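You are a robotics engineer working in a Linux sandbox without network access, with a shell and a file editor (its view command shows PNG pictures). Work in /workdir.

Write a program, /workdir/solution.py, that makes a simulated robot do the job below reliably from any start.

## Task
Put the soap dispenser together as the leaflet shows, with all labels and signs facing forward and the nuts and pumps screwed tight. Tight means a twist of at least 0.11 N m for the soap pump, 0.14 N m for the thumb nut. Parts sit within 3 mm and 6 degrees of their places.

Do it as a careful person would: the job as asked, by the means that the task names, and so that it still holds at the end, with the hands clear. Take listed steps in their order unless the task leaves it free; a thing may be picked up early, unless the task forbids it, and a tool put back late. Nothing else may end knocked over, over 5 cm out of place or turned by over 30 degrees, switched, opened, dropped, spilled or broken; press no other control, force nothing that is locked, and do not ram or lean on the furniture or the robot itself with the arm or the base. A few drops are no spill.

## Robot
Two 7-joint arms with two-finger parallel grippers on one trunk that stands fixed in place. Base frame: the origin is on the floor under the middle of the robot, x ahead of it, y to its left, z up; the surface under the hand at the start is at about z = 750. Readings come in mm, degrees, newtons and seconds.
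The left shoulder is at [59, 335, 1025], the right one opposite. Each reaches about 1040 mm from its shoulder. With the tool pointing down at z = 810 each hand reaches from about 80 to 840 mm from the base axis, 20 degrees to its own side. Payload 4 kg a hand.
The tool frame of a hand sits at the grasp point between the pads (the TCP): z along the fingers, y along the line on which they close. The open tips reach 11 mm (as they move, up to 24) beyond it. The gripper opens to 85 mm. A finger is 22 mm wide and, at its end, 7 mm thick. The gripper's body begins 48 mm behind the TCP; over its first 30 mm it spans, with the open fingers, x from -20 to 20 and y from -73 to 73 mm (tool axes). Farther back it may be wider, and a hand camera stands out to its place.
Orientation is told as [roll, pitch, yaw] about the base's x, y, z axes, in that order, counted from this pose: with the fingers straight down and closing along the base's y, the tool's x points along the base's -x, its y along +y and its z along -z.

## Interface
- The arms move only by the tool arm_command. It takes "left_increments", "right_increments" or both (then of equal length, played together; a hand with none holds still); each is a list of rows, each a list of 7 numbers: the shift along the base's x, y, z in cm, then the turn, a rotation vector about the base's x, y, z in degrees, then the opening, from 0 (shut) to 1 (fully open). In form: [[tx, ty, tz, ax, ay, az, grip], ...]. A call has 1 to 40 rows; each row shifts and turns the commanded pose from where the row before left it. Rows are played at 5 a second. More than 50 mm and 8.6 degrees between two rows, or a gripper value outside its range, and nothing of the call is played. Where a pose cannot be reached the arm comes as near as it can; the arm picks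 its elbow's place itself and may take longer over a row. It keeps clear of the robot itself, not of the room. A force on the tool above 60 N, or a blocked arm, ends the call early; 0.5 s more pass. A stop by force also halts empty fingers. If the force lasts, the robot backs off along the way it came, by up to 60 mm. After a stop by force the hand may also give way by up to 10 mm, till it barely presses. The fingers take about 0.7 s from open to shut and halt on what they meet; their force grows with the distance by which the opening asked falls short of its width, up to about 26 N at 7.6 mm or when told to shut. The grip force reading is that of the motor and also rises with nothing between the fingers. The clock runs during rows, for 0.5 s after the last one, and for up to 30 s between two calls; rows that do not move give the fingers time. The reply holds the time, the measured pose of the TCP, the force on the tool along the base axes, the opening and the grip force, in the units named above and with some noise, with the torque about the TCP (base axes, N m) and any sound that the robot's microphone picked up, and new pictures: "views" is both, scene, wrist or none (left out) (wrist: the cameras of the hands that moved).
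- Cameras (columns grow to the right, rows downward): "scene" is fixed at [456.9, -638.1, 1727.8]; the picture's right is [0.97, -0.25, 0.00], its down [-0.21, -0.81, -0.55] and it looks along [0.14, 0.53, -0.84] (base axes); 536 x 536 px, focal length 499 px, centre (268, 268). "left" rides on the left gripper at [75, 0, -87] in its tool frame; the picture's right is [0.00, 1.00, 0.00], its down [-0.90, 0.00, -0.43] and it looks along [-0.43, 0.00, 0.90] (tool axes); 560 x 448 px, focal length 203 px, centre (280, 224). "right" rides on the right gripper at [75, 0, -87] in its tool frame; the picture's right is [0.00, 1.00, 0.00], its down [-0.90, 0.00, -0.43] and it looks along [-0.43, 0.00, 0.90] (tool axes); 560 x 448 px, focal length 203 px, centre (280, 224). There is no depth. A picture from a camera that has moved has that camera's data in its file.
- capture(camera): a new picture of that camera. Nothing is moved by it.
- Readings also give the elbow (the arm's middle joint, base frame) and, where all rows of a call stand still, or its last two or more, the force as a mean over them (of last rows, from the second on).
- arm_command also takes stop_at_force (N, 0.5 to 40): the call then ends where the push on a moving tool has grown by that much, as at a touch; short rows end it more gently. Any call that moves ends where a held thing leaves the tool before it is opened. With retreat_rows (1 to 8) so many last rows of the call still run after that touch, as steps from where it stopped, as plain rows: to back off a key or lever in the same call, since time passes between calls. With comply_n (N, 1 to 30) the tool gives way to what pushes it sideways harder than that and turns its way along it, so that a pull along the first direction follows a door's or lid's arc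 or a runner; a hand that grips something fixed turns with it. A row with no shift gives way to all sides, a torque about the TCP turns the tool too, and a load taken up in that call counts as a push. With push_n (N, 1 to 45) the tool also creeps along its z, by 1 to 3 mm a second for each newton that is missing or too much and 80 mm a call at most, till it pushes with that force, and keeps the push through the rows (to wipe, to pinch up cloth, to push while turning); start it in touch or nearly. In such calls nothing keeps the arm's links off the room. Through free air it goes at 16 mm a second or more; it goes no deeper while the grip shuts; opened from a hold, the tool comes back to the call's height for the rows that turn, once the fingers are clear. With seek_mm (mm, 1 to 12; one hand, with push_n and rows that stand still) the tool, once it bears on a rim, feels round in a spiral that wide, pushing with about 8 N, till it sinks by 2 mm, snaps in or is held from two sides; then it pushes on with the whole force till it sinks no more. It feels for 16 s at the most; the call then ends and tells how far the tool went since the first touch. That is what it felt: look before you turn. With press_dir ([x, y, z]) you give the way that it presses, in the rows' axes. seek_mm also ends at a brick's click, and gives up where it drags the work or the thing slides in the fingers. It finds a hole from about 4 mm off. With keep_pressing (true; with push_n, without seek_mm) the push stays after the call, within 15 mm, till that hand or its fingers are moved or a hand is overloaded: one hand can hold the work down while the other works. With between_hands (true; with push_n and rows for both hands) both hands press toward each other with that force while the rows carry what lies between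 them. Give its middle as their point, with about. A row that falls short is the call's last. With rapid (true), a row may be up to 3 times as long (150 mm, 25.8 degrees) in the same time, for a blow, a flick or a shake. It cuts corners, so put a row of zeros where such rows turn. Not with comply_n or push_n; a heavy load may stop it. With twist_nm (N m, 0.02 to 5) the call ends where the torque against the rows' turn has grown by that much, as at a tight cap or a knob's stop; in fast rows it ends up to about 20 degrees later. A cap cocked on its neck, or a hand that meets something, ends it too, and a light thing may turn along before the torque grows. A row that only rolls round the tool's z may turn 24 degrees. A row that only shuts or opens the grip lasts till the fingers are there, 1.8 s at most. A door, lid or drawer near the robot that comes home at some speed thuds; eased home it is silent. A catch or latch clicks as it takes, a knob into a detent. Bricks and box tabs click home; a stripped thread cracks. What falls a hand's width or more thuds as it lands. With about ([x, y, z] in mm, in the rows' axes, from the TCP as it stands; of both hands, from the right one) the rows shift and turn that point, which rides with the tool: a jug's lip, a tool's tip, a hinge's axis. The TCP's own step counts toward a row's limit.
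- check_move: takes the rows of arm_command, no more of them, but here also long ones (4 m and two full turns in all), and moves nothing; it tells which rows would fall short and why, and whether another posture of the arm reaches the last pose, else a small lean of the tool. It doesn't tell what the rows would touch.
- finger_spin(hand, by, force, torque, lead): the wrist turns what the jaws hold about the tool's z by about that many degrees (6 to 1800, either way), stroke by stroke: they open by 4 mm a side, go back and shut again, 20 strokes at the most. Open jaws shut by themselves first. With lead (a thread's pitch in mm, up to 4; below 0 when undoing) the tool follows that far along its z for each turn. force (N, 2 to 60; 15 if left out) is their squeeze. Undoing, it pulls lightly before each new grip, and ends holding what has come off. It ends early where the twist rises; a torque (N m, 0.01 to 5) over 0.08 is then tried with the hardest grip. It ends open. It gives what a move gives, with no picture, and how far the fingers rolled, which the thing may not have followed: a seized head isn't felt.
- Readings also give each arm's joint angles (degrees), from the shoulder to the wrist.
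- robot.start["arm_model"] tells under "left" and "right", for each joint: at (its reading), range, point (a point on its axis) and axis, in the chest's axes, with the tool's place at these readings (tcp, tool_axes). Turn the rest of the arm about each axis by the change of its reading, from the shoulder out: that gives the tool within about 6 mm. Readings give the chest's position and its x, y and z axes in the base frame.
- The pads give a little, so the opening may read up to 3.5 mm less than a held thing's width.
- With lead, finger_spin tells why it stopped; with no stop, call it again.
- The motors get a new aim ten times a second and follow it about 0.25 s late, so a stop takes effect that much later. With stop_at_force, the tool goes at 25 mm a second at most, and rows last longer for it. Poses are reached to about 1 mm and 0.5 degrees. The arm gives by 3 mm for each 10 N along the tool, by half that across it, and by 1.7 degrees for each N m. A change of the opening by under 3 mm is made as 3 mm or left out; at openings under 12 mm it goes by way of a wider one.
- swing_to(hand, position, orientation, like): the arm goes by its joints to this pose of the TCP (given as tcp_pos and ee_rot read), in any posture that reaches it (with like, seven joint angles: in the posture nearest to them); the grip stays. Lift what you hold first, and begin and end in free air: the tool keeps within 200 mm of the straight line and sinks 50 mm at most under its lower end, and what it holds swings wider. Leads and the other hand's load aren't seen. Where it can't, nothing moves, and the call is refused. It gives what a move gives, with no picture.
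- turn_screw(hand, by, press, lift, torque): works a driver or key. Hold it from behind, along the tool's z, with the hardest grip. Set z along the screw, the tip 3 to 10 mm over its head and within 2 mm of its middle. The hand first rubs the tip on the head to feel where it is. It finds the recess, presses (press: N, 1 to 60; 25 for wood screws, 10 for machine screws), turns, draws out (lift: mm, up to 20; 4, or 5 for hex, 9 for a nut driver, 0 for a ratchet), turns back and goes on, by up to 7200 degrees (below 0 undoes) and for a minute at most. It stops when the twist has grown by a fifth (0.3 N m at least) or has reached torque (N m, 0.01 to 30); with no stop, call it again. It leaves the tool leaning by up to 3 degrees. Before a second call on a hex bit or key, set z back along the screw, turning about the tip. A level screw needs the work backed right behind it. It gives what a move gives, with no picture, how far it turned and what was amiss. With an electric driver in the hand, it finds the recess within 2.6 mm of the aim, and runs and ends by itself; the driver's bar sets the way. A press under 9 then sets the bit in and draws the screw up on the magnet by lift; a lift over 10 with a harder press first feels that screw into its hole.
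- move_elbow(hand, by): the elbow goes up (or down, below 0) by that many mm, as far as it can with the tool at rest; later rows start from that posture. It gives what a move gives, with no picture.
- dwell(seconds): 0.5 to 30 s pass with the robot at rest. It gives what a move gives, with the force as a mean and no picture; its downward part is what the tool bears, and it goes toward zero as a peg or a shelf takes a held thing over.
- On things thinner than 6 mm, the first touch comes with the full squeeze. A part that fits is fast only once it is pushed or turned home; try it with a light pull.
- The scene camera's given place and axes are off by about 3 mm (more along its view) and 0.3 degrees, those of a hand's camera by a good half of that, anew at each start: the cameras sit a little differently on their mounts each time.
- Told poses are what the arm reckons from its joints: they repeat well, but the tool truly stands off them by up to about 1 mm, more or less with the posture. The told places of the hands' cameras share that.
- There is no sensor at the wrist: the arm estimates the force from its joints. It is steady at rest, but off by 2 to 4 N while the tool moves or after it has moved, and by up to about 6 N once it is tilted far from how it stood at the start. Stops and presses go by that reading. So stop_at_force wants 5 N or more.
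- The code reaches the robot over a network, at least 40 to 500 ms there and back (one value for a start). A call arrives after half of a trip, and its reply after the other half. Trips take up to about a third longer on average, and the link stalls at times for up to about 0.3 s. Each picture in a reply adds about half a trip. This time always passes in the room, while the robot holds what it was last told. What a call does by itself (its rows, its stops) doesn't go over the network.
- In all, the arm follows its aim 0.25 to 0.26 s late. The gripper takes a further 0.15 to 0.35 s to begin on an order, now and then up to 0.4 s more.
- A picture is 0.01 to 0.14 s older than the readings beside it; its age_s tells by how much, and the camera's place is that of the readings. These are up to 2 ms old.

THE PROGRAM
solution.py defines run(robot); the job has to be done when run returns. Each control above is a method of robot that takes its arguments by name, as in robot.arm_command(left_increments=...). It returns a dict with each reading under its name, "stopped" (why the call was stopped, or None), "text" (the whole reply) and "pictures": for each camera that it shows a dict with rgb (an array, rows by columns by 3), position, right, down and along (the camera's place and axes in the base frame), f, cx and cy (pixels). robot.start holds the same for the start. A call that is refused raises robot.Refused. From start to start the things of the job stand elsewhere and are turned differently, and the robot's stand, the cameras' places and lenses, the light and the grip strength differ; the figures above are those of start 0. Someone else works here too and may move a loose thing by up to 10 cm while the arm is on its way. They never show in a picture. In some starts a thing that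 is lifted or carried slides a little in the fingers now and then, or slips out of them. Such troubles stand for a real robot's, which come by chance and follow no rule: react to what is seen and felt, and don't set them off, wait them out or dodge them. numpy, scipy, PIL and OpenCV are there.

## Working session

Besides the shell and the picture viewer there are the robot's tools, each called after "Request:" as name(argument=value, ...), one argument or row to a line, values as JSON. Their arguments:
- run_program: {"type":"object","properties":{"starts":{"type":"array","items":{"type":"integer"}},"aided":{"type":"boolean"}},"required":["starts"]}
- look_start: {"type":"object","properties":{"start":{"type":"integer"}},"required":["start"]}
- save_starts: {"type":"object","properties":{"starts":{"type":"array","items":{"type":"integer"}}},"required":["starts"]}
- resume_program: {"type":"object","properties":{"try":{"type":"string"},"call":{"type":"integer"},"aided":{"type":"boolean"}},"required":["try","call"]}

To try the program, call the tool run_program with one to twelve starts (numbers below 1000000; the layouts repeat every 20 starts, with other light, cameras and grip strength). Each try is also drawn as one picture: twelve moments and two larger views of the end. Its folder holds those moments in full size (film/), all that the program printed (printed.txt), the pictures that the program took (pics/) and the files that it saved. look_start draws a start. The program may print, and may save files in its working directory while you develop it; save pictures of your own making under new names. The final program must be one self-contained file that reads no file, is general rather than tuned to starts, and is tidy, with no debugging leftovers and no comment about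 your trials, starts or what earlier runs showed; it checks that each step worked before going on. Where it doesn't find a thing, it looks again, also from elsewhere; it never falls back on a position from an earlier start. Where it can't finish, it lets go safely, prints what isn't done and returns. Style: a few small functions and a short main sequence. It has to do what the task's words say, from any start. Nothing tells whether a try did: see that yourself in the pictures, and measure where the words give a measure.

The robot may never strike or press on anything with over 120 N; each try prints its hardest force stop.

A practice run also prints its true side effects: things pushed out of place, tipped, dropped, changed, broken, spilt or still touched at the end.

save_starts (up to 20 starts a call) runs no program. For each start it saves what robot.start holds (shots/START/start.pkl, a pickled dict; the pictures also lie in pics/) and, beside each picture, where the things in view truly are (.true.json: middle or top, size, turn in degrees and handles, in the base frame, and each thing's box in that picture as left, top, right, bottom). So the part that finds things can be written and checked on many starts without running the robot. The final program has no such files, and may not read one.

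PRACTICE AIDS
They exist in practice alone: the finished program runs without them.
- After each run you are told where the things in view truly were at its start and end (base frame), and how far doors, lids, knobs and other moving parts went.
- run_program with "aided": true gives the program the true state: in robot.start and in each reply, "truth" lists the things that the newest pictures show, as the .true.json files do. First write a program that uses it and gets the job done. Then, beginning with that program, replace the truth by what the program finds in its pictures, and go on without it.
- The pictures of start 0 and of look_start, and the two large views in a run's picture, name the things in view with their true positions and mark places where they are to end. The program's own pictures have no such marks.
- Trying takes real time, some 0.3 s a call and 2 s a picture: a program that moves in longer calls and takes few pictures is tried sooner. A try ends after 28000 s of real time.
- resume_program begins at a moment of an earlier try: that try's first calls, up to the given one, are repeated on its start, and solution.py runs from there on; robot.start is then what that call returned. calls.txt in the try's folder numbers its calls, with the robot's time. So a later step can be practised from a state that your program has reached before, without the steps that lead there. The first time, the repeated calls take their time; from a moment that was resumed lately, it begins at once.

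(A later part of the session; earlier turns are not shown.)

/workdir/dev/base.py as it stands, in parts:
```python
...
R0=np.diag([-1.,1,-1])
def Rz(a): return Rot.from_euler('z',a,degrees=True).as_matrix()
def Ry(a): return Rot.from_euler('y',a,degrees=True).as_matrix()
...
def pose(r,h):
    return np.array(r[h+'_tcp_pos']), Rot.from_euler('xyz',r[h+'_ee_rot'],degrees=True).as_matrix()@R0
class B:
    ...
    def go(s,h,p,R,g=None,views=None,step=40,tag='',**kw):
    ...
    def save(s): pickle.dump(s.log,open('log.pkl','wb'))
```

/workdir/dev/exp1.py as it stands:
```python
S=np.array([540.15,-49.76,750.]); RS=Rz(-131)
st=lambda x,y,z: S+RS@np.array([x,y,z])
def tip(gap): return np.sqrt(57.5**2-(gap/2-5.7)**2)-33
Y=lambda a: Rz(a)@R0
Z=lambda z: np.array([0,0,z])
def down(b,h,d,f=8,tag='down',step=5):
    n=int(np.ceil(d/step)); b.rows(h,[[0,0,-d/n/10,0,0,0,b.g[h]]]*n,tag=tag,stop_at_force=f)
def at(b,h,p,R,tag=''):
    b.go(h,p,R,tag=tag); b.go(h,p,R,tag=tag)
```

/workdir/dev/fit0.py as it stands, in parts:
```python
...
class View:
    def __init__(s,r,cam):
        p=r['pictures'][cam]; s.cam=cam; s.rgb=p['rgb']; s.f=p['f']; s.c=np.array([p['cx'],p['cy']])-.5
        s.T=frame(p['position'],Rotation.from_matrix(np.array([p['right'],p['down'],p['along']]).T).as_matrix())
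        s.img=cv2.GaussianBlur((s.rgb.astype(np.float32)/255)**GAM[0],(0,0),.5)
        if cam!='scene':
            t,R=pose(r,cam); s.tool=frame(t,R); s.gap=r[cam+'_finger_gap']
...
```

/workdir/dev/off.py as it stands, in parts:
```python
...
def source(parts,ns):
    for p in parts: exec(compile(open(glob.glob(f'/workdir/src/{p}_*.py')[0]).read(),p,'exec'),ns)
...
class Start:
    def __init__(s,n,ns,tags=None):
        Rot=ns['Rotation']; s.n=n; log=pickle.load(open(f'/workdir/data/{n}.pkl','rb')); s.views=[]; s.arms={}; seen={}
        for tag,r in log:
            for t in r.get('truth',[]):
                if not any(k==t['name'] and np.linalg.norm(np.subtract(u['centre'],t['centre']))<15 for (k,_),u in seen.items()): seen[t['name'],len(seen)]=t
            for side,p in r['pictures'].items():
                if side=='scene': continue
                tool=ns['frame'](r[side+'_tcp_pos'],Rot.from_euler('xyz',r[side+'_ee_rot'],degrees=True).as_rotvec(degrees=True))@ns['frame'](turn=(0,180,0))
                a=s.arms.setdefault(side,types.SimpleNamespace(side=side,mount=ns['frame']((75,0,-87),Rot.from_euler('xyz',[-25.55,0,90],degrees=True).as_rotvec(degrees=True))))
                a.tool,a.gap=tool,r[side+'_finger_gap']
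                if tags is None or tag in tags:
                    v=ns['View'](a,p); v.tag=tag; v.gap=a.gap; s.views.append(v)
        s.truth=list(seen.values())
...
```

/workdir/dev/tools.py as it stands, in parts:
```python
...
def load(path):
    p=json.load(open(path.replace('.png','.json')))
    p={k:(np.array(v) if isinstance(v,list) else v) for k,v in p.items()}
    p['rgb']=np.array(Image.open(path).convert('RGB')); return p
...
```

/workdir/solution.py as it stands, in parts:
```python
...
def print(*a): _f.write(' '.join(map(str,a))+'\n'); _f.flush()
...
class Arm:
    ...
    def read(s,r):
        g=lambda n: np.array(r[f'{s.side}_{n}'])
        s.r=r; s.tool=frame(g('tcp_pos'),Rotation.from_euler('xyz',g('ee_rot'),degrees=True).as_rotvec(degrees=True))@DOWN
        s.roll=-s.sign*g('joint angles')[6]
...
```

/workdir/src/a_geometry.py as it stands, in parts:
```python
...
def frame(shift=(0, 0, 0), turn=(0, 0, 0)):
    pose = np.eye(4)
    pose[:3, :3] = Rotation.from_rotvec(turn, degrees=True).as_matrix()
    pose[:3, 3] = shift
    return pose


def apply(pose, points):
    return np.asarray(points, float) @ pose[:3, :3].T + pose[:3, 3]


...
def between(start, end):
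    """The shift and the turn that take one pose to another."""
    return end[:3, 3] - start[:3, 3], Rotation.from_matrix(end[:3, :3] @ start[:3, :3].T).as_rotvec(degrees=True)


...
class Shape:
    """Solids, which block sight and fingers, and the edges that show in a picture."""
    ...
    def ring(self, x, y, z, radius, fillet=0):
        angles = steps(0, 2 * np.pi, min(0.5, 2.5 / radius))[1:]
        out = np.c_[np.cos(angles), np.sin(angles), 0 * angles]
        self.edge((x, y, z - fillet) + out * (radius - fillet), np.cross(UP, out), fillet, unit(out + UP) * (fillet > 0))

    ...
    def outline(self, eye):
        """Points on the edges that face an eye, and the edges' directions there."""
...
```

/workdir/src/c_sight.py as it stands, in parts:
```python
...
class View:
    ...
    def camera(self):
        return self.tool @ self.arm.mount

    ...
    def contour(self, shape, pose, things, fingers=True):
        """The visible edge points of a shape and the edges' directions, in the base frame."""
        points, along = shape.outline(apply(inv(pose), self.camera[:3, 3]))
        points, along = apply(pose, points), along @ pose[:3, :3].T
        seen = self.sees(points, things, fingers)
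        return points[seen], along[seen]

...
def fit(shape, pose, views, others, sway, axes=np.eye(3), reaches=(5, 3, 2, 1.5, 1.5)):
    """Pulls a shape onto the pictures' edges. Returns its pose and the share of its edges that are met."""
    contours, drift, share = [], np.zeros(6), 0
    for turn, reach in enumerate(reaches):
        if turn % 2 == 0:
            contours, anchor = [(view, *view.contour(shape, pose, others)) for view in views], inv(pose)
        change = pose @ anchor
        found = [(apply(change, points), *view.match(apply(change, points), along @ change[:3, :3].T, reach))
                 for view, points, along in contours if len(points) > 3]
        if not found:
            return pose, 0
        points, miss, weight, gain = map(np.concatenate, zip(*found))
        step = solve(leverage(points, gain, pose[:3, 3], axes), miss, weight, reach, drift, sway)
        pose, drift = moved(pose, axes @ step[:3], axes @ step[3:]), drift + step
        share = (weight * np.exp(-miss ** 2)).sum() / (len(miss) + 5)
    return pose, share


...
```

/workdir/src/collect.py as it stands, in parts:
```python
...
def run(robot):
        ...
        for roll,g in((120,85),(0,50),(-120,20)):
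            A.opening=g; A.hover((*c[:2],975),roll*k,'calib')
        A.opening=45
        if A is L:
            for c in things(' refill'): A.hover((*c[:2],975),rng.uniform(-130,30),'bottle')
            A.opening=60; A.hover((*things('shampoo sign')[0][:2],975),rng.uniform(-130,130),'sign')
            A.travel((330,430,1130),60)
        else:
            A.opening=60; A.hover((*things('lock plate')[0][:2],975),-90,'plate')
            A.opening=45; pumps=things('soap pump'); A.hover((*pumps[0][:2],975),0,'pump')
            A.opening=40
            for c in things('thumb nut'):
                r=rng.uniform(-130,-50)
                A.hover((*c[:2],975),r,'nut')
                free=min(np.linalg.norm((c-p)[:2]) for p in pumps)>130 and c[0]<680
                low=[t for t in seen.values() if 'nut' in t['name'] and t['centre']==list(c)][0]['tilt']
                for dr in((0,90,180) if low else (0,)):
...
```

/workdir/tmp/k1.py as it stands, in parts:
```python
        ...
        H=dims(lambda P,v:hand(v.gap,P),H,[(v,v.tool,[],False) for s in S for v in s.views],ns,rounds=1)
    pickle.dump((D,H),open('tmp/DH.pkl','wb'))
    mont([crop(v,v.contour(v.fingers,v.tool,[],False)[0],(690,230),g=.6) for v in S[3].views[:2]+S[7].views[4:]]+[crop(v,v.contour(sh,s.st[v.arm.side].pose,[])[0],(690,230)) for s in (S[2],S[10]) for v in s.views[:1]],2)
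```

```bash
cd /workdir; cat > tmp/k2.py <<'EOF'
import sys; sys.path.insert(0,'dev'); sys.path.insert(0,'tmp')
from k1 import *
import k1
D,H=pickle.load(open('tmp/DH.pkl','rb')); k1.H.update(H)
def plate():
    s=Shape(); s.box(0,0,0,8,140,22)
    for x in(-70,0,70): s.ring(x,0,8,13.5)
    for x in(-125,125): s.ring(x,0,8,3.6)
    return s
def board(hx,hy):
    s=Shape(); s.box(0,0,0,8,hx,hy); return s
B={'lock plate':(plate(),770),'refill board':(board(115,100),750),'pump board':(board(110,100),750)}
rows=[]
for n in range(20,40):
    s=Start(n,k1.__dict__)
    for name,(sh,z) in B.items():
        if not s.t(name): continue
        t=s.t(name)[0]; p0=frame((*t['centre'][:2],z),(0,0,t['yaw']))
        for v in s.views:
            pts=v.contour(sh,p0,[])[0]
            if len(pts)<.9*len(sh.outline(apply(inv(p0),v.camera[:3,3]))[0]): continue
            p,q=fit(sh,p0,[v],[],[5,5,5,.01,.01,1])
            d=between(p0,p)[0]; c=apply(inv(v.camera),p0[:3,3])
            rows.append([list(B).index(name),v.camera[2,3]-z,*(d@v.camera[:3,:3]),*(c[:2]/c[2]),q,*(d@v.tool[:3,:3])])
R=np.array(rows); R=R[R[:,7]>.5]; print(len(R))
for k in range(3):
    for lo,hi in((150,280),(280,340),(340,405),(405,600)):
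        m=(R[:,0]==k)&(R[:,1]>lo)&(R[:,1]<=hi)
        if m.sum()>3: print(list(B)[k],lo,hi,m.sum(),'cam',R[m,2:5].mean(0),'tool',R[m,8:].mean(0),'sd',R[m,8:].std(0))
r=pickle.load(open('data/25.pkl','rb'))
for tag,x in r[:5]:
  for h,p in x['pictures'].items():
    if h=='scene': continue
    tool=frame(x[h+'_tcp_pos'],Rotation.from_euler('xyz',x[h+'_ee_rot'],degrees=True).as_rotvec(degrees=True))@frame(turn=(0,180,0))
    print(apply(inv(tool),p['position']),Rotation.from_matrix(tool[:3,:3].T@np.array([p['right'],p['down'],p['along']]).T).as_euler('xyz',degrees=True),p['f'],p['cx'],p['cy'],p['along'])
EOF
time python3 tmp/k2.py
```

```text
434
lock plate 280 340 78 cam [-0.07 -0.06  0.66] tool [-0.24 -0.07  0.62] sd [1.47 1.13 2.11]
lock plate 340 405 64 cam [-0.14  0.01  0.59] tool [-0.26 -0.14  0.53] sd [1.55 1.13 1.95]
lock plate 405 600 19 cam [0.43 0.47 1.18] tool [-0.93  0.43  0.86] sd [1.7  1.04 1.95]
refill board 280 340 66 cam [ 0.69 -0.15  3.52] tool [-1.39  0.69  3.24] sd [1.61 1.27 1.84]
refill board 340 405 65 cam [-0.02  0.22  4.22] tool [-2.02 -0.02  3.71] sd [1.89 1.42 1.62]
refill board 405 600 19 cam [ 1.92 -0.11  3.92] tool [-1.59  1.92  3.58] sd [1.47 1.2  2.69]
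pump board 280 340 44 cam [-0.85  0.13  3.53] tool [-1.64 -0.85  3.13] sd [1.53 1.74 2.62]
pump board 340 405 60 cam [-0.28  0.3   2.81] tool [-1.48 -0.28  2.4 ] sd [1.46 1.26 3.04]
pump board 405 600 18 cam [-1.53 -0.08  4.05] tool [-1.67 -1.53  3.69] sd [2.28 2.86 3.96]
[ 75.4   0.5 -86.9] [-25.31  -0.1   89.94] 202.9 280.0 224.0 [ 0.43 -0.   -0.9 ]
[ 74.85   0.96 -87.87] [-25.4   -0.1   90.01] 202.9 280.0 224.0 [ 0.43 -0.   -0.9 ]
[ 74.35  -0.29 -87.93] [-25.46   0.11  89.95] 202.9 280.0 224.0 [ 0.    0.43 -0.9 ]
[ 75.26  -0.73 -87.97] [-25.61   0.04  90.02] 202.9 280.0 224.0 [-0.43 -0.01 -0.9 ]
[ 75.8   0.2 -88. ] [-25.56  -0.1   90.05] 202.9 280.0 224.0 [-0.   -0.43 -0.9 ]
[ 75.81  -0.03 -87.6 ] [-25.64  -0.09  90.01] 202.9 280.0 224.0 [-0.2  -0.38 -0.9 ]
real	0m7.758s
user	0m7.445s
sys	0m0.378s
```

```bash
cd /workdir; cat > tmp/k3.py <<'EOF'
import sys; sys.path.insert(0,'dev')
from off import *
source('ac',globals())
for n in (25,26,31):
  r=pickle.load(open(f'data/{n}.pkl','rb')); print(n)
  for tag,x in r[:8]+r[13:18]:
    for h,p in x['pictures'].items():
      if h=='scene': continue
      tool=frame(x[h+'_tcp_pos'],Rotation.from_euler('xyz',x[h+'_ee_rot'],degrees=True).as_rotvec(degrees=True))@frame(turn=(0,180,0))
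      print(h[0],x[h+'_ee_rot'],p['position'],p['position']-apply(tool,(75,0,-87)),list(map(float,p['along'])))
EOF
python3 tmp/k3.py
```

```text
25
r [0.0, 0.0, 0.0] [ 430.4 -197.8 1137.4] [-0.4  0.5 -0.1] [0.4276, -0.0012, -0.904]
l [0.0, 0.1, 0.2] [ 348.6  181.4 1240.2] [0.15 0.96 0.87] [0.4273, -0.0002, -0.9041]
l [0.0, -0.1, 89.7] [ 449.4   45.8 1148. ] [0.29 0.65 0.93] [0.0001, 0.4314, -0.9022]
l [0.2, 0.1, -179.8] [ 615.   261.6 1148. ] [0.25 0.74 0.97] [-0.4307, -0.0052, -0.9025]
l [0.0, 0.0, -90.0] [ 450.1  405.1 1147.8] [0.2 0.8 1. ] [-0.0018, -0.4315, -0.9021]
l [-0.2, 0.0, -117.2] [ 483.6   29.2 1063.8] [0.35 0.73 0.6 ] [-0.2019, -0.3828, -0.9015]
l [0.0, 0.1, 122.6] [ 489.7 -100.8 1062.5] [0.37 0.46 0.67] [-0.2327, 0.3608, -0.9032]
l [-0.1, 0.0, 2.8] [ 373.8  -40.7 1062.2] [0.32 0.61 0.7 ] [0.4276, 0.0187, -0.9038]
l [-0.2, -0.1, 96.2] [ 482.1   86.9 1062.8] [0.39 0.74 0.93] [-0.0462, 0.428, -0.9026]
r [0.1, 0.1, 90.0] [ 449.2 -404.5 1146.6] [-0.45  0.45 -0.33] [-0.0033, 0.428, -0.9037]
r [0.3, 0.0, 112.7] [ 478.2 -106.3 1062.1] [0.04 0.71 0.  ] [-0.1728, 0.3938, -0.9028]
r [-0.2, 0.1, -126.7] [ 493.2   22.  1062.1] [-0.17  0.77 -0.03] [-0.261, -0.3432, -0.9023]
r [0.2, 0.0, -7.2] [ 373.6  -28.6 1062. ] [-0.45  0.5  -0.1 ] [0.4248, -0.0509, -0.9039]
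r [0.0, -0.2, 127.4] [ 662.2  -78.6 1061.5] [-0.14  0.12 -0.14] [-0.2652, 0.3437, -0.9009]
26
r [0.0, 0.0, 0.0] [ 357.6 -154.4 1223.1] [ 0.   0.4 -0.2] [0.4309, 0.0009, -0.9024]
l [0.0, 0.0, 0.0] [ 347.1  184.  1159.9] [0.5 0.7 1.1] [0.431, 0.0005, -0.9024]
l [0.2, 0.1, 89.7] [ 450.3   45.  1148. ] [0.49 0.55 0.97] [-0.0008, 0.4295, -0.9031]
l [-0.2, -0.2, -180.0] [ 616.2  260.9 1147.8] [0.1  0.8  0.86] [-0.4329, 0.0023, -0.9015]
l [-0.1, 0.1, -89.7] [ 449.2  405.4 1148.4] [0.24 0.75 0.97] [0.0009, -0.4288, -0.9034]
l [0.2, 0.1, -119.5] [ 463.1   30.5 1062.5] [0.21 0.61 0.97] [-0.208, -0.3749, -0.9034]
l [-0.1, -0.4, 120.4] [ 465.3 -100.1 1062.5] [0.37 0.59 0.63] [-0.219, 0.3767, -0.9001]
l [0.0, 0.2, 0.7] [ 352.4  -35.3 1062.6] [0.19 0.41 0.84] [0.4267, 0.0059, -0.9044]
l [0.1, 0.0, 49.5] [ 495.3   71.  1062.9] [0.09 0.53 0.8 ] [0.279, 0.3286, -0.9023]
r [-0.1, 0.2, 90.2] [ 450.3 -403.6 1146.6] [-0.31  0.8  -0.16] [0.0005, 0.427, -0.9042]
r [0.2, -0.1, 115.3] [ 458.8 -101.3 1061.8] [-0.29  0.61 -0.17] [-0.1874, 0.3894, -0.9017]
r [0.0, 0.2, -124.5] [ 468.7   25.7 1061.8] [-0.41  0.64 -0.16] [-0.2415, -0.353, -0.904]
r [-0.1, -0.1, -4.6] [ 351.4  -27.9 1061.8] [-0.2   0.82  0.03] [0.4303, -0.0363, -0.9019]
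r [-0.2, 0.1, 125.8] [ 670.9  -83.  1062.2] [-0.14  0.48 -0.03] [-0.2489, 0.3495, -0.9033]
31
r [0.0, 0.0, 0.1] [ 337.3 -202.4 1161.7] [-0.5  -0.47 -0.3 ] [0.4312, 0.0002, -0.9023]
l [0.0, 0.0, 0.1] [ 366.  129. 1182.] [-0.3   0.33  0.8 ] [0.431, -0.0006, -0.9024]
l [0.0, -0.2, 90.0] [ 450.    45.2 1147.3] [-0.3   0.3   0.66] [0.0002, 0.4319, -0.9019]
l [0.0, 0.1, 179.8] [ 614.7  260.  1147.7] [-0.45  0.06  0.77] [-0.4278, 0.0011, -0.9039]
l [0.2, -0.1, -89.7] [ 449.3  404.4 1148. ] [-0.8   0.55  0.93] [0.0061, -0.4325, -0.9016]
l [-0.4, 0.3, -132.3] [ 379.9  -21.  1062.6] [-0.42  0.07  1.01] [-0.2907, -0.3108, -0.9049]
l [0.1, -0.1, 107.8] [ 352.1 -146.9 1063.2] [-0.82  0.21  0.63] [-0.133, 0.4106, -0.9021]
l [0.1, -0.2, -12.2] [ 255.5  -60.  1061.8] [-0.47  0.23  0.56] [0.4244, -0.091, -0.9009]
l [-0.2, 0.2, 152.6] [ 457.4  181.4 1063.7] [-0.28  0.24  0.74] [-0.3773, 0.1992, -0.9044]
r [-0.2, 0.1, 90.0] [ 448.8 -404.9 1146.9] [-0.7  -0.05  0.07] [0.0033, 0.4273, -0.9042]
r [0.3, 0.0, 123.7] [ 371.1 -137.7 1062.2] [-0.59 -0.16 -0.2 ] [-0.2417, 0.3538, -0.9036]
r [0.0, -0.1, -116.7] [ 363.2   -8.9 1061.4] [-0.47 -0.24 -0.37] [-0.1932, -0.3861, -0.902]
r [-0.3, 0.1, 3.3] [ 254.   -79.9 1061.5] [-0.95 -0.05  0.07] [0.4293, 0.0189, -0.903]
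r [0.2, -0.1, 132.0] [ 568.2 -149.5 1061.8] [-0.61 -0.45 -0.37] [-0.2908, 0.3192, -0.902]
```

```bash
cd /workdir; cat dev/base.py dev/exp1.py - > solution.py <<'EOF'
def run(robot):
    b=B(robot); h='left'; b.rep=lambda *a:None
    b.go('right',[400,-500,1120],Y(-60))
    b.go(h,[480,50,1000],Y(50),g=1)
    for (x,y,z),dist,yaw,el in (((0,-35,16),150,-41,40),((0,-35,16),135,-41,65),((0,-30,16),140,49,75),((0,10,25),150,139,60),((0,-30,16),150,139,50),((0,-35,16),160,-11,30)):
        p,R=pose(b.r,h); b.go(h,[p[0],p[1],980],R)
        a=np.radians(yaw); e=np.radians(el)
        al=np.array([np.cos(a)*np.cos(e),np.sin(a)*np.cos(e),-np.sin(e)])
        R=Rz(yaw)@Ry(-(64.4-el))@R0
        c=st(x,y,z)-al*dist; p=c-R@np.array([75,0,-87])
        b.go(h,[p[0],p[1],980],R); b.go(h,p,R,views='wrist',stop_at_force=10); b.log.append(('close',b.r))
    b.save()
EOF
python3 - <<'EOF'
import sys; sys.path.insert(0,'/workdir/dev')
from base import *
exec(open('/workdir/dev/exp1.py').read())
for (x,y,z),dist,yaw,el in (((0,-35,16),150,-41,40),((0,-35,16),135,-41,65),((0,-30,16),140,49,75),((0,10,25),150,139,60),((0,-30,16),150,139,50),((0,-35,16),160,-11,30)):
        a=np.radians(yaw); e=np.radians(el)
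        al=np.array([np.cos(a)*np.cos(e),np.sin(a)*np.cos(e),-np.sin(e)])
        R=Rz(yaw)@Ry(-(64.4-el))@R0
        c=st(x,y,z)-al*dist; p=c-R@np.array([75,0,-87])
        print([(RS.T@(q-S)).round() for q in (c,p,p+R@[11,45,11],p+R@[11,-45,11],p+R@[-11,45,11],p+R@[102,0,-80])])
EOF
```

```text
[array([  -0., -150.,  112.]), array([  0., -46.,  64.]), array([-45., -51.,  50.]), array([ 45., -51.,  50.]), array([-45., -31.,  59.]), array([  -0., -172.,   95.])]
[array([ -0., -92., 138.]), array([  0., -18.,  51.]), array([-45., -29.,  40.]), array([ 45., -29.,  40.]), array([-45.,  -7.,  39.]), array([   0., -119.,  132.])]
[array([ 36., -30., 151.]), array([-21., -30.,  52.]), array([ -9., -75.,  43.]), array([-9., 15., 43.]), array([-30., -75.,  39.]), array([ 64., -30., 149.])]
[array([ -0.,  85., 155.]), array([-0.,  4., 74.]), array([45., 14., 62.]), array([-45.,  14.,  62.]), array([45., -8., 64.]), array([ -0., 111., 146.])]
[array([  0.,  66., 131.]), array([  0., -28.,  65.]), array([ 45., -20.,  52.]), array([-45., -20.,  52.]), array([ 45., -41.,  57.]), array([  0.,  91., 117.])]
[array([  69., -155.,   96.]), array([ 14., -59.,  67.]), array([-24., -84.,  51.]), array([ 54., -39.,  51.]), array([-33., -68.,  64.]), array([  78., -171.,   75.])]
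```

```bash
cd /workdir; ls -la . src dev tmp data runs | head -150; cat src/a_geometry.py; cat src/c_sight.py
```

```text
.:
total 44
drwxr-xr-x 10 agent agent 4096 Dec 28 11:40 .
drwxr-xr-x 22 root  root  4096 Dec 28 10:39 ..
drwxr-xr-x  2 agent agent 4096 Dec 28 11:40 data
drwxr-xr-x  2 agent agent 4096 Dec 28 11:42 dev
drwxr-xr-x  2 agent agent 4096 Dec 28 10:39 pics
drwxr-xr-x 34 agent agent 4096 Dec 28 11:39 runs
drwxr-xr-x 22 agent agent 4096 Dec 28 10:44 shots
-rw-r--r--  1 agent agent 3616 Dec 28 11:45 solution.py
drwxr-xr-x  2 agent agent 4096 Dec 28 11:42 src
drwxr-xr-x  3 agent agent 4096 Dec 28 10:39 start0
drwxr-xr-x  2 agent agent 4096 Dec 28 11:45 tmp

data:
total 8
drwxr-xr-x  2 agent agent 4096 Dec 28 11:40 .
drwxr-xr-x 10 agent agent 4096 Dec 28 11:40 ..
lrwxrwxrwx  1 agent agent   27 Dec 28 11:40 20.pkl -> ../runs/014_start20/log.pkl
lrwxrwxrwx  1 agent agent   27 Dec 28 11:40 21.pkl -> ../runs/015_start21/log.pkl
lrwxrwxrwx  1 agent agent   27 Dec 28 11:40 22.pkl -> ../runs/014_start22/log.pkl
lrwxrwxrwx  1 agent agent   27 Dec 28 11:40 23.pkl -> ../runs/015_start23/log.pkl
lrwxrwxrwx  1 agent agent   27 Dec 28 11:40 24.pkl -> ../runs/015_start24/log.pkl
lrwxrwxrwx  1 agent agent   27 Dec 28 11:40 25.pkl -> ../runs/015_start25/log.pkl
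lrwxrwxrwx  1 agent agent   27 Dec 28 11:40 26.pkl -> ../runs/015_start26/log.pkl
lrwxrwxrwx  1 agent agent   27 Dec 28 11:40 27.pkl -> ../runs/015_start27/log.pkl
lrwxrwxrwx  1 agent agent   27 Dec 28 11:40 28.pkl -> ../runs/015_start28/log.pkl
lrwxrwxrwx  1 agent agent   27 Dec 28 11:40 29.pkl -> ../runs/015_start29/log.pkl
lrwxrwxrwx  1 agent agent   27 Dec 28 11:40 30.pkl -> ../runs/015_start30/log.pkl
lrwxrwxrwx  1 agent agent   27 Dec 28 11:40 31.pkl -> ../runs/015_start31/log.pkl
lrwxrwxrwx  1 agent agent   27 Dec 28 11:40 32.pkl -> ../runs/015_start32/log.pkl
lrwxrwxrwx  1 agent agent   27 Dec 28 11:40 33.pkl -> ../runs/015_start33/log.pkl
lrwxrwxrwx  1 agent agent   27 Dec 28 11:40 34.pkl -> ../runs/016_start34/log.pkl
lrwxrwxrwx  1 agent agent   27 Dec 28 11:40 35.pkl -> ../runs/016_start35/log.pkl
lrwxrwxrwx  1 agent agent   27 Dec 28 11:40 36.pkl -> ../runs/016_start36/log.pkl
lrwxrwxrwx  1 agent agent   27 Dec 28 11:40 37.pkl -> ../runs/016_start37/log.pkl
lrwxrwxrwx  1 agent agent   27 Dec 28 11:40 38.pkl -> ../runs/016_start38/log.pkl
lrwxrwxrwx  1 agent agent   27 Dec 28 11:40 39.pkl -> ../runs/016_start39/log.pkl

dev:
total 32
drwxr-xr-x  2 agent agent 4096 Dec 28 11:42 .
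drwxr-xr-x 10 agent agent 4096 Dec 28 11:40 ..
-rw-r--r--  1 agent agent 2525 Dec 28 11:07 base.py
-rw-r--r--  1 agent agent  394 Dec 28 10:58 exp1.py
-rw-r--r--  1 agent agent 7238 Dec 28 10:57 fit0.py
-rw-r--r--  1 agent agent 3962 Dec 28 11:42 off.py
-rw-r--r--  1 agent agent 1850 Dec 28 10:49 tools.py

runs:
total 136
drwxr-xr-x 34 agent agent 4096 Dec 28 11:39 .
drwxr-xr-x 10 agent agent 4096 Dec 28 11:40 ..
drwxr-xr-x  3 agent agent 4096 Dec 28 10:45 002_start13
drwxr-xr-x  4 agent agent 4096 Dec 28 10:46 003_start0
drwxr-xr-x  4 agent agent 4096 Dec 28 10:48 004_start0
drwxr-xr-x  4 agent agent 4096 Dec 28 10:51 005_start0
drwxr-xr-x  4 agent agent 4096 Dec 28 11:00 006_start0
drwxr-xr-x  4 agent agent 4096 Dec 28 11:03 007_start0
drwxr-xr-x  4 agent agent 4096 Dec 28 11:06 008_start0
drwxr-xr-x  4 agent agent 4096 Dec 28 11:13 009_start0
drwxr-xr-x  4 agent agent 4096 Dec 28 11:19 010_start0
drwxr-xr-x  4 agent agent 4096 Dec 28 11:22 011_start0
drwxr-xr-x  4 agent agent 4096 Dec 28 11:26 012_start0
drwxr-xr-x  4 agent agent 4096 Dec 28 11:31 013_start0
drwxr-xr-x  4 agent agent 4096 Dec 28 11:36 014_start20
drwxr-xr-x  4 agent agent 4096 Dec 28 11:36 014_start22
drwxr-xr-x  4 agent agent 4096 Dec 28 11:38 015_start21
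drwxr-xr-x  4 agent agent 4096 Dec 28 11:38 015_start23
drwxr-xr-x  4 agent agent 4096 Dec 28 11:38 015_start24
drwxr-xr-x  4 agent agent 4096 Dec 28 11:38 015_start25
drwxr-xr-x  4 agent agent 4096 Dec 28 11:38 015_start26
drwxr-xr-x  4 agent agent 4096 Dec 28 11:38 015_start27
drwxr-xr-x  4 agent agent 4096 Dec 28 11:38 015_start28
drwxr-xr-x  4 agent agent 4096 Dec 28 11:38 015_start29
drwxr-xr-x  4 agent agent 4096 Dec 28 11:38 015_start30
drwxr-xr-x  4 agent agent 4096 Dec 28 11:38 015_start31
drwxr-xr-x  4 agent agent 4096 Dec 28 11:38 015_start32
drwxr-xr-x  4 agent agent 4096 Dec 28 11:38 015_start33
drwxr-xr-x  4 agent agent 4096 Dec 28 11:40 016_start34
drwxr-xr-x  4 agent agent 4096 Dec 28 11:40 016_start35
drwxr-xr-x  4 agent agent 4096 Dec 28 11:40 016_start36
drwxr-xr-x  4 agent agent 4096 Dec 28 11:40 016_start37
drwxr-xr-x  4 agent agent 4096 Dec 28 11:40 016_start38
drwxr-xr-x  4 agent agent 4096 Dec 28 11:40 016_start39

src:
total 32
drwxr-xr-x  2 agent agent 4096 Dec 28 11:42 .
drwxr-xr-x 10 agent agent 4096 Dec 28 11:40 ..
-rw-r--r--  1 agent agent 5700 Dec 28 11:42 a_geometry.py
-rw-r--r--  1 agent agent 5703 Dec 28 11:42 c_sight.py
-rw-r--r--  1 agent agent 4487 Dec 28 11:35 collect.py

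tmp:
total 13892
drwxr-xr-x  2 agent agent    4096 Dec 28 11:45 .
drwxr-xr-x 10 agent agent    4096 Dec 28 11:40 ..
-rw-r--r--  1 agent agent     810 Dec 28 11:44 DH.pkl
-rw-r--r--  1 agent agent    1190 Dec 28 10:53 P0.pkl
-rw-r--r--  1 agent agent  966617 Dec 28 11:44 a.png
-rw-r--r--  1 agent agent 1732999 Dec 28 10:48 b.png
-rw-r--r--  1 agent agent 1224985 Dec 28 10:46 c.png
-rw-r--r--  1 agent agent    2523 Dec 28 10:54 c1.py
-rw-r--r--  1 agent agent     866 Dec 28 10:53 c2.py
-rw-r--r--  1 agent agent    2894 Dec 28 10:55 c3.py
-rw-r--r--  1 agent agent    1739 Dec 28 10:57 c4.py
-rw-r--r--  1 agent agent    3081 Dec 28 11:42 k1.py
-rw-r--r--  1 agent agent    1781 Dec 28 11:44 k2.py
-rw-r--r--  1 agent agent     499 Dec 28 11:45 k3.py
-rw-r--r--  1 agent agent     745 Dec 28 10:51 m.py
-rw-r--r--  1 agent agent     566 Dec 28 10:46 mont.py
-rw-r--r--  1 agent agent     303 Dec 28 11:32 p1.py
-rw-r--r--  1 agent agent     936 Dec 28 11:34 p2.py
-rw-r--r--  1 agent agent 1385794 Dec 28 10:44 s0.png
-rw-r--r--  1 agent agent 2631395 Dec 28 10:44 scenes0.png
-rw-r--r--  1 agent agent 2727357 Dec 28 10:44 scenes12.png
-rw-r--r--  1 agent agent  909768 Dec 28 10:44 scenes18.png
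-rw-r--r--  1 agent agent 2555719 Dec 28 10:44 scenes6.png
-rw-r--r--  1 agent agent     892 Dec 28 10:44 tab.py
-rw-r--r--  1 agent agent     335 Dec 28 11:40 v1.py
-rw-r--r--  1 agent agent     370 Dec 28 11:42 v2.py
"""Assembles the soap dispenser. Lengths are in mm, angles in degrees, poses are 4 x 4 matrices."""
from functools import lru_cache
from itertools import product

import cv2
import numpy as np
from numpy.linalg import inv, norm
from scipy.spatial import Delaunay, cKDTree
from scipy.spatial.transform import Rotation

TABLE = 750
UP = np.array([0.0, 0.0, 1.0])


class Trouble(Exception):
    """A step did not work out."""


# ---------------------------------------------------------------- geometry

def frame(shift=(0, 0, 0), turn=(0, 0, 0)):
    pose = np.eye(4)
    pose[:3, :3] = Rotation.from_rotvec(turn, degrees=True).as_matrix()
    pose[:3, 3] = shift
    return pose


def apply(pose, points):
    return np.asarray(points, float) @ pose[:3, :3].T + pose[:3, 3]


def moved(pose, shift=(0, 0, 0), turn=(0, 0, 0)):
    """The pose shifted, and turned about its own origin, in the base's axes."""
    return frame(pose[:3, 3] + shift, turn) @ frame(-pose[:3, 3]) @ pose


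def between(start, end):
    """The shift and the turn that take one pose to another."""
    return end[:3, 3] - start[:3, 3], Rotation.from_matrix(end[:3, :3] @ start[:3, :3].T).as_rotvec(degrees=True)


def unit(vectors):
    return vectors / np.maximum(norm(vectors, axis=-1, keepdims=True), 1e-9)


def wrap(angle):
    return (angle + 180) % 360 - 180


def steps(low, high, step):
    return np.linspace(low, high, int(abs(high - low) / step + 0.99) + 1)


def grid(*axes):
    return np.stack(np.meshgrid(*axes, indexing="ij"), -1).reshape(-1, len(axes))


class Shape:
    """Solids, which block sight and fingers, and the edges that show in a picture."""

    def __init__(self):
        self.boxes, self.rods = np.zeros((0, 6)), np.zeros((0, 5))
        self.edges, self.cloud = np.zeros((0, 10)), np.zeros((0, 3))

    def edge(self, points, along, fillet, outward):
        """A rounded edge is listed once for each side on which it can be the outline."""
        for radius in {fillet, -fillet}:
            columns = np.broadcast_arrays(points, along, outward)
            self.edges = np.r_[self.edges, np.column_stack([*columns, np.full(len(points), radius)])]

    def line(self, start, end, fillet=0, outward=(0, 0, 0)):
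        span = np.subtract(end, start)
        count = int(norm(span) / 3) + 1
        self.edge(start + np.outer(np.arange(count) + 0.5, span / count), unit(span), fillet, outward)

    def ring(self, x, y, z, radius, fillet=0):
        angles = steps(0, 2 * np.pi, min(0.5, 2.5 / radius))[1:]
        out = np.c_[np.cos(angles), np.sin(angles), 0 * angles]
        self.edge((x, y, z - fillet) + out * (radius - fillet), np.cross(UP, out), fillet, unit(out + UP) * (fillet > 0))

    def rim(self, x, y, z, half_x, half_y):
        for side in (-1, 1):
            self.line((x - half_x + 1, y + side * half_y, z), (x + half_x - 1, y + side * half_y, z))
            self.line((x + side * half_x, y - half_y + 1, z), (x + side * half_x, y + half_y - 1, z))

    def box(self, x, y, low, high, half_x, half_y, fillet=0, drawn=True):
        middle, half = np.array([x, y, (low + high) / 2]), np.array([half_x, half_y, (high - low) / 2])
        self.boxes = np.r_[self.boxes, [[*middle, *(half - 0.3 * fillet)]]]
        points = grid(*(steps(-h, h, 5) for h in half))
        self.cloud = np.r_[self.cloud, middle + points[(abs(points) > half - 0.01).any(1)]]
        for axis, u, v in product(range(3 * drawn), (-1, 1), (-1, 1)):
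            out, span = np.roll([0, u, v], axis), np.eye(3)[axis] * (half - fillet - 0.5)
            corner = middle + out * (half - fillet)
            self.line(corner - span, corner + span, fillet, unit(out) * (fillet > 0))

    def rod(self, x, y, low, high, radius, fillet=0, rims=True):
        self.rods = np.r_[self.rods, [[x, y, (low + high) / 2, radius - 0.3 * fillet, (high - low) / 2 - 0.3 * fillet]]]
        r, angle, z = grid(steps(radius, radius / 3, 5), steps(0, 6.2, min(1, 3 / radius)), steps(low, high, 4)).T
        self.cloud = np.r_[self.cloud, np.c_[x + r * np.cos(angle), y + r * np.sin(angle), z]]
        self.line((x, y, low + 0.5), (x, y, high - 0.5 - fillet), radius)
        if rims:
            self.ring(x, y, low, radius)
            self.ring(x, y, high, radius, fillet)

    def outline(self, eye):
        """Points on the edges that face an eye, and the edges' directions there."""
        points, along, outward, radius = np.split(self.edges, [3, 6, 9], 1)
        normal = unit(np.cross(along, points - eye)) * np.sign(radius)
        points = points + normal * abs(radius)
        shown = (normal * outward).sum(1) >= 0.69 * norm(outward, axis=1)
        shown[shown] = ~self.hides(eye, points[shown], -0.3)
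        return points[shown], along[shown]

    def hides(self, eye, points, margin):
        """Which points lie behind a solid, grown by the margin, as seen from an eye."""
        rays = (points - eye + 1e-6)[:, None]
        middle, half = (self.boxes[:, :3] - eye) / rays, (self.boxes[:, 3:] + margin) / abs(rays)
        enter, leave = (middle - half).max(2), (middle + half).min(2)
        hidden = ((enter < leave) & (enter < 1) & (leave > 0)).any(1)
        axis, flat = self.rods[:, :2] - eye[:2], (rays[..., :2] ** 2).sum(2)
        middle = rays[:, 0, :2] @ axis.T / flat
        half = np.sqrt(np.maximum(middle ** 2 - ((axis ** 2).sum(1) - (self.rods[:, 3] + margin) ** 2) / flat, 0))
        level, thick = (self.rods[:, 2] - eye[2]) / rays[..., 2], (self.rods[:, 4] + margin) / abs(rays[..., 2])
        enter, leave = np.maximum(middle - half, level - thick), np.minimum(middle + half, level + thick)
        return hidden | ((enter < leave) & (enter < 1) & (leave > 0)).any(1)


# ---------------------------------------------------------------- seeing

class View:
    """One picture of a hand camera."""

    def __init__(self, arm, picture):
        self.arm, self.tool, self.fingers = arm, arm.tool, hand_shape(round(arm.gap, 1))
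        self.focal, self.centre = picture["f"], np.array([picture["cx"], picture["cy"]]) - 0.5
        self.rgb = picture["rgb"].astype(np.float32) / 255
        self.light = cv2.GaussianBlur(self.rgb ** 2.2, (0, 0), 0.5)

    @property
    def camera(self):
        return self.tool @ self.arm.mount

    def pixels(self, points):
        local = apply(inv(self.camera), points)
        return self.centre + self.focal * local[..., :2] / np.maximum(local[..., 2:], 1)

    def sees(self, points, things, fingers=True):
        """Which points lie in the picture, clear of the fingers and of the given things."""
        seen = (abs(self.pixels(points) - self.centre) < self.centre - 4).all(1)
        for shape, pose in [(self.fingers, self.tool)] * fingers + [(thing.shape, thing.pose) for thing in things]:
            back = inv(pose)
            seen[seen] = ~shape.hides(apply(back, self.camera[:3, 3]), apply(back, points[seen]), 0.8)
        return seen

    def contour(self, shape, pose, things, fingers=True):
        """The visible edge points of a shape and the edges' directions, in the base frame."""
        points, along = shape.outline(apply(inv(pose), self.camera[:3, 3]))
        points, along = apply(pose, points), along @ pose[:3, :3].T
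        seen = self.sees(points, things, fingers)
        return points[seen], along[seen]

    def match(self, points, along, reach):
        """For each edge point: how far off the picture's edge is (px), its weight, and px per mm of shift."""
        pixels = self.pixels(points)
        tangent = unit(self.pixels(points + 0.1 * along) - pixels)
        normal = tangent[:, ::-1] * (1, -1)
        offsets = np.arange(-reach - 1, reach + 1.1, 0.5)
        probes = pixels[:, None] + offsets[:, None] * normal[:, None]
        profile = sum(sample(self.light, probes + side * tangent[:, None], cv2.INTER_CUBIC) for side in (-1, 0, 1)) / 3
        slope = norm(profile[:, 2:] - profile[:, :-2], axis=2) / np.maximum(profile.mean((1, 2)), 0.004)[:, None] ** 0.77
        peaks = (slope[:, 1:-1] >= slope[:, 2:]) & (slope[:, 1:-1] >= slope[:, :-2])
        merit = peaks * np.minimum(slope[:, 1:-1], 0.45) * np.exp(-1.4 * (offsets[2:-2] / reach) ** 2)
        best = merit.argmax(1)
        before, top, after = (slope[np.arange(len(best)), best + k] for k in range(3))
        miss = offsets[best + 2] + np.clip(0.25 * (before - after) / np.minimum(before - 2 * top + after, -1e-6), -0.5, 0.5)
        gain = np.stack([((self.pixels(points + 0.1 * axis) - pixels) * normal).sum(1) for axis in np.eye(3)], 1) * 10
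        return miss, np.clip(top / 0.18 - 0.3, 0, 1) * (merit.max(1) > 0), gain


def sample(image, pixels, mode=cv2.INTER_LINEAR):
    return cv2.remap(image, pixels.astype(np.float32), None, mode)


def leverage(points, gain, origin, axes):
    """How the edge offsets change with a shift (mm) and a turn (degrees) about an origin."""
    return np.c_[gain @ axes, np.radians(np.cross(points - origin, gain) @ axes)]


def solve(rows, miss, weight, reach, drift, sway):
    """One robust least-squares step, held back towards the first guess by its sway."""
    step = np.zeros(len(sway))
    for _ in range(5):
        weighted = rows.T * weight / (1 + (4 * (miss - rows @ step) / reach) ** 2)
        step = np.linalg.solve(weighted @ rows + np.diag(1 / np.square(sway)), weighted @ miss - drift / np.square(sway))
    return step


def fit(shape, pose, views, others, sway, axes=np.eye(3), reaches=(5, 3, 2, 1.5, 1.5)):
    """Pulls a shape onto the pictures' edges. Returns its pose and the share of its edges that are met."""
    contours, drift, share = [], np.zeros(6), 0
    for turn, reach in enumerate(reaches):
        if turn % 2 == 0:
            contours, anchor = [(view, *view.contour(shape, pose, others)) for view in views], inv(pose)
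        change = pose @ anchor
        found = [(apply(change, points), *view.match(apply(change, points), along @ change[:3, :3].T, reach))
                 for view, points, along in contours if len(points) > 3]
        if not found:
            return pose, 0
        points, miss, weight, gain = map(np.concatenate, zip(*found))
        step = solve(leverage(points, gain, pose[:3, 3], axes), miss, weight, reach, drift, sway)
        pose, drift = moved(pose, axes @ step[:3], axes @ step[3:]), drift + step
        share = (weight * np.exp(-miss ** 2)).sum() / (len(miss) + 5)
    return pose, share


def calibrate(arm, stand, views, others):
    """Finds how a camera sits on its hand, from its own finger pads and from the stand."""
    drift, sway = np.zeros(12), [2, 2, 2, 0.25, 0.25, 0.25, 9, 9, 2, 0.05, 0.05, 9]
    for reach in (6, 5, 4, 3, 2, 2, 1.5, 1.5, 1.5):
        found = []
        for view, is_stand in product(views, (False, True)):
            body = (stand.shape, stand.pose, others) if is_stand else (view.fingers, view.tool, [])
            points, along = view.contour(*body, fingers=is_stand)
            miss, weight, gain = view.match(points, along, reach)
            found.append((np.c_[-leverage(points, gain, view.camera[:3, 3], view.camera[:3, :3]),
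                                leverage(points, gain, stand.pose[:3, 3], np.eye(3)) * is_stand], miss, weight))
        step = solve(*map(np.concatenate, zip(*found)), reach, drift, sway)
        arm.mount = arm.mount @ frame(step[:3], step[3:6])
        stand.pose, drift = moved(stand.pose, step[6:9], step[9:]), drift + step
```

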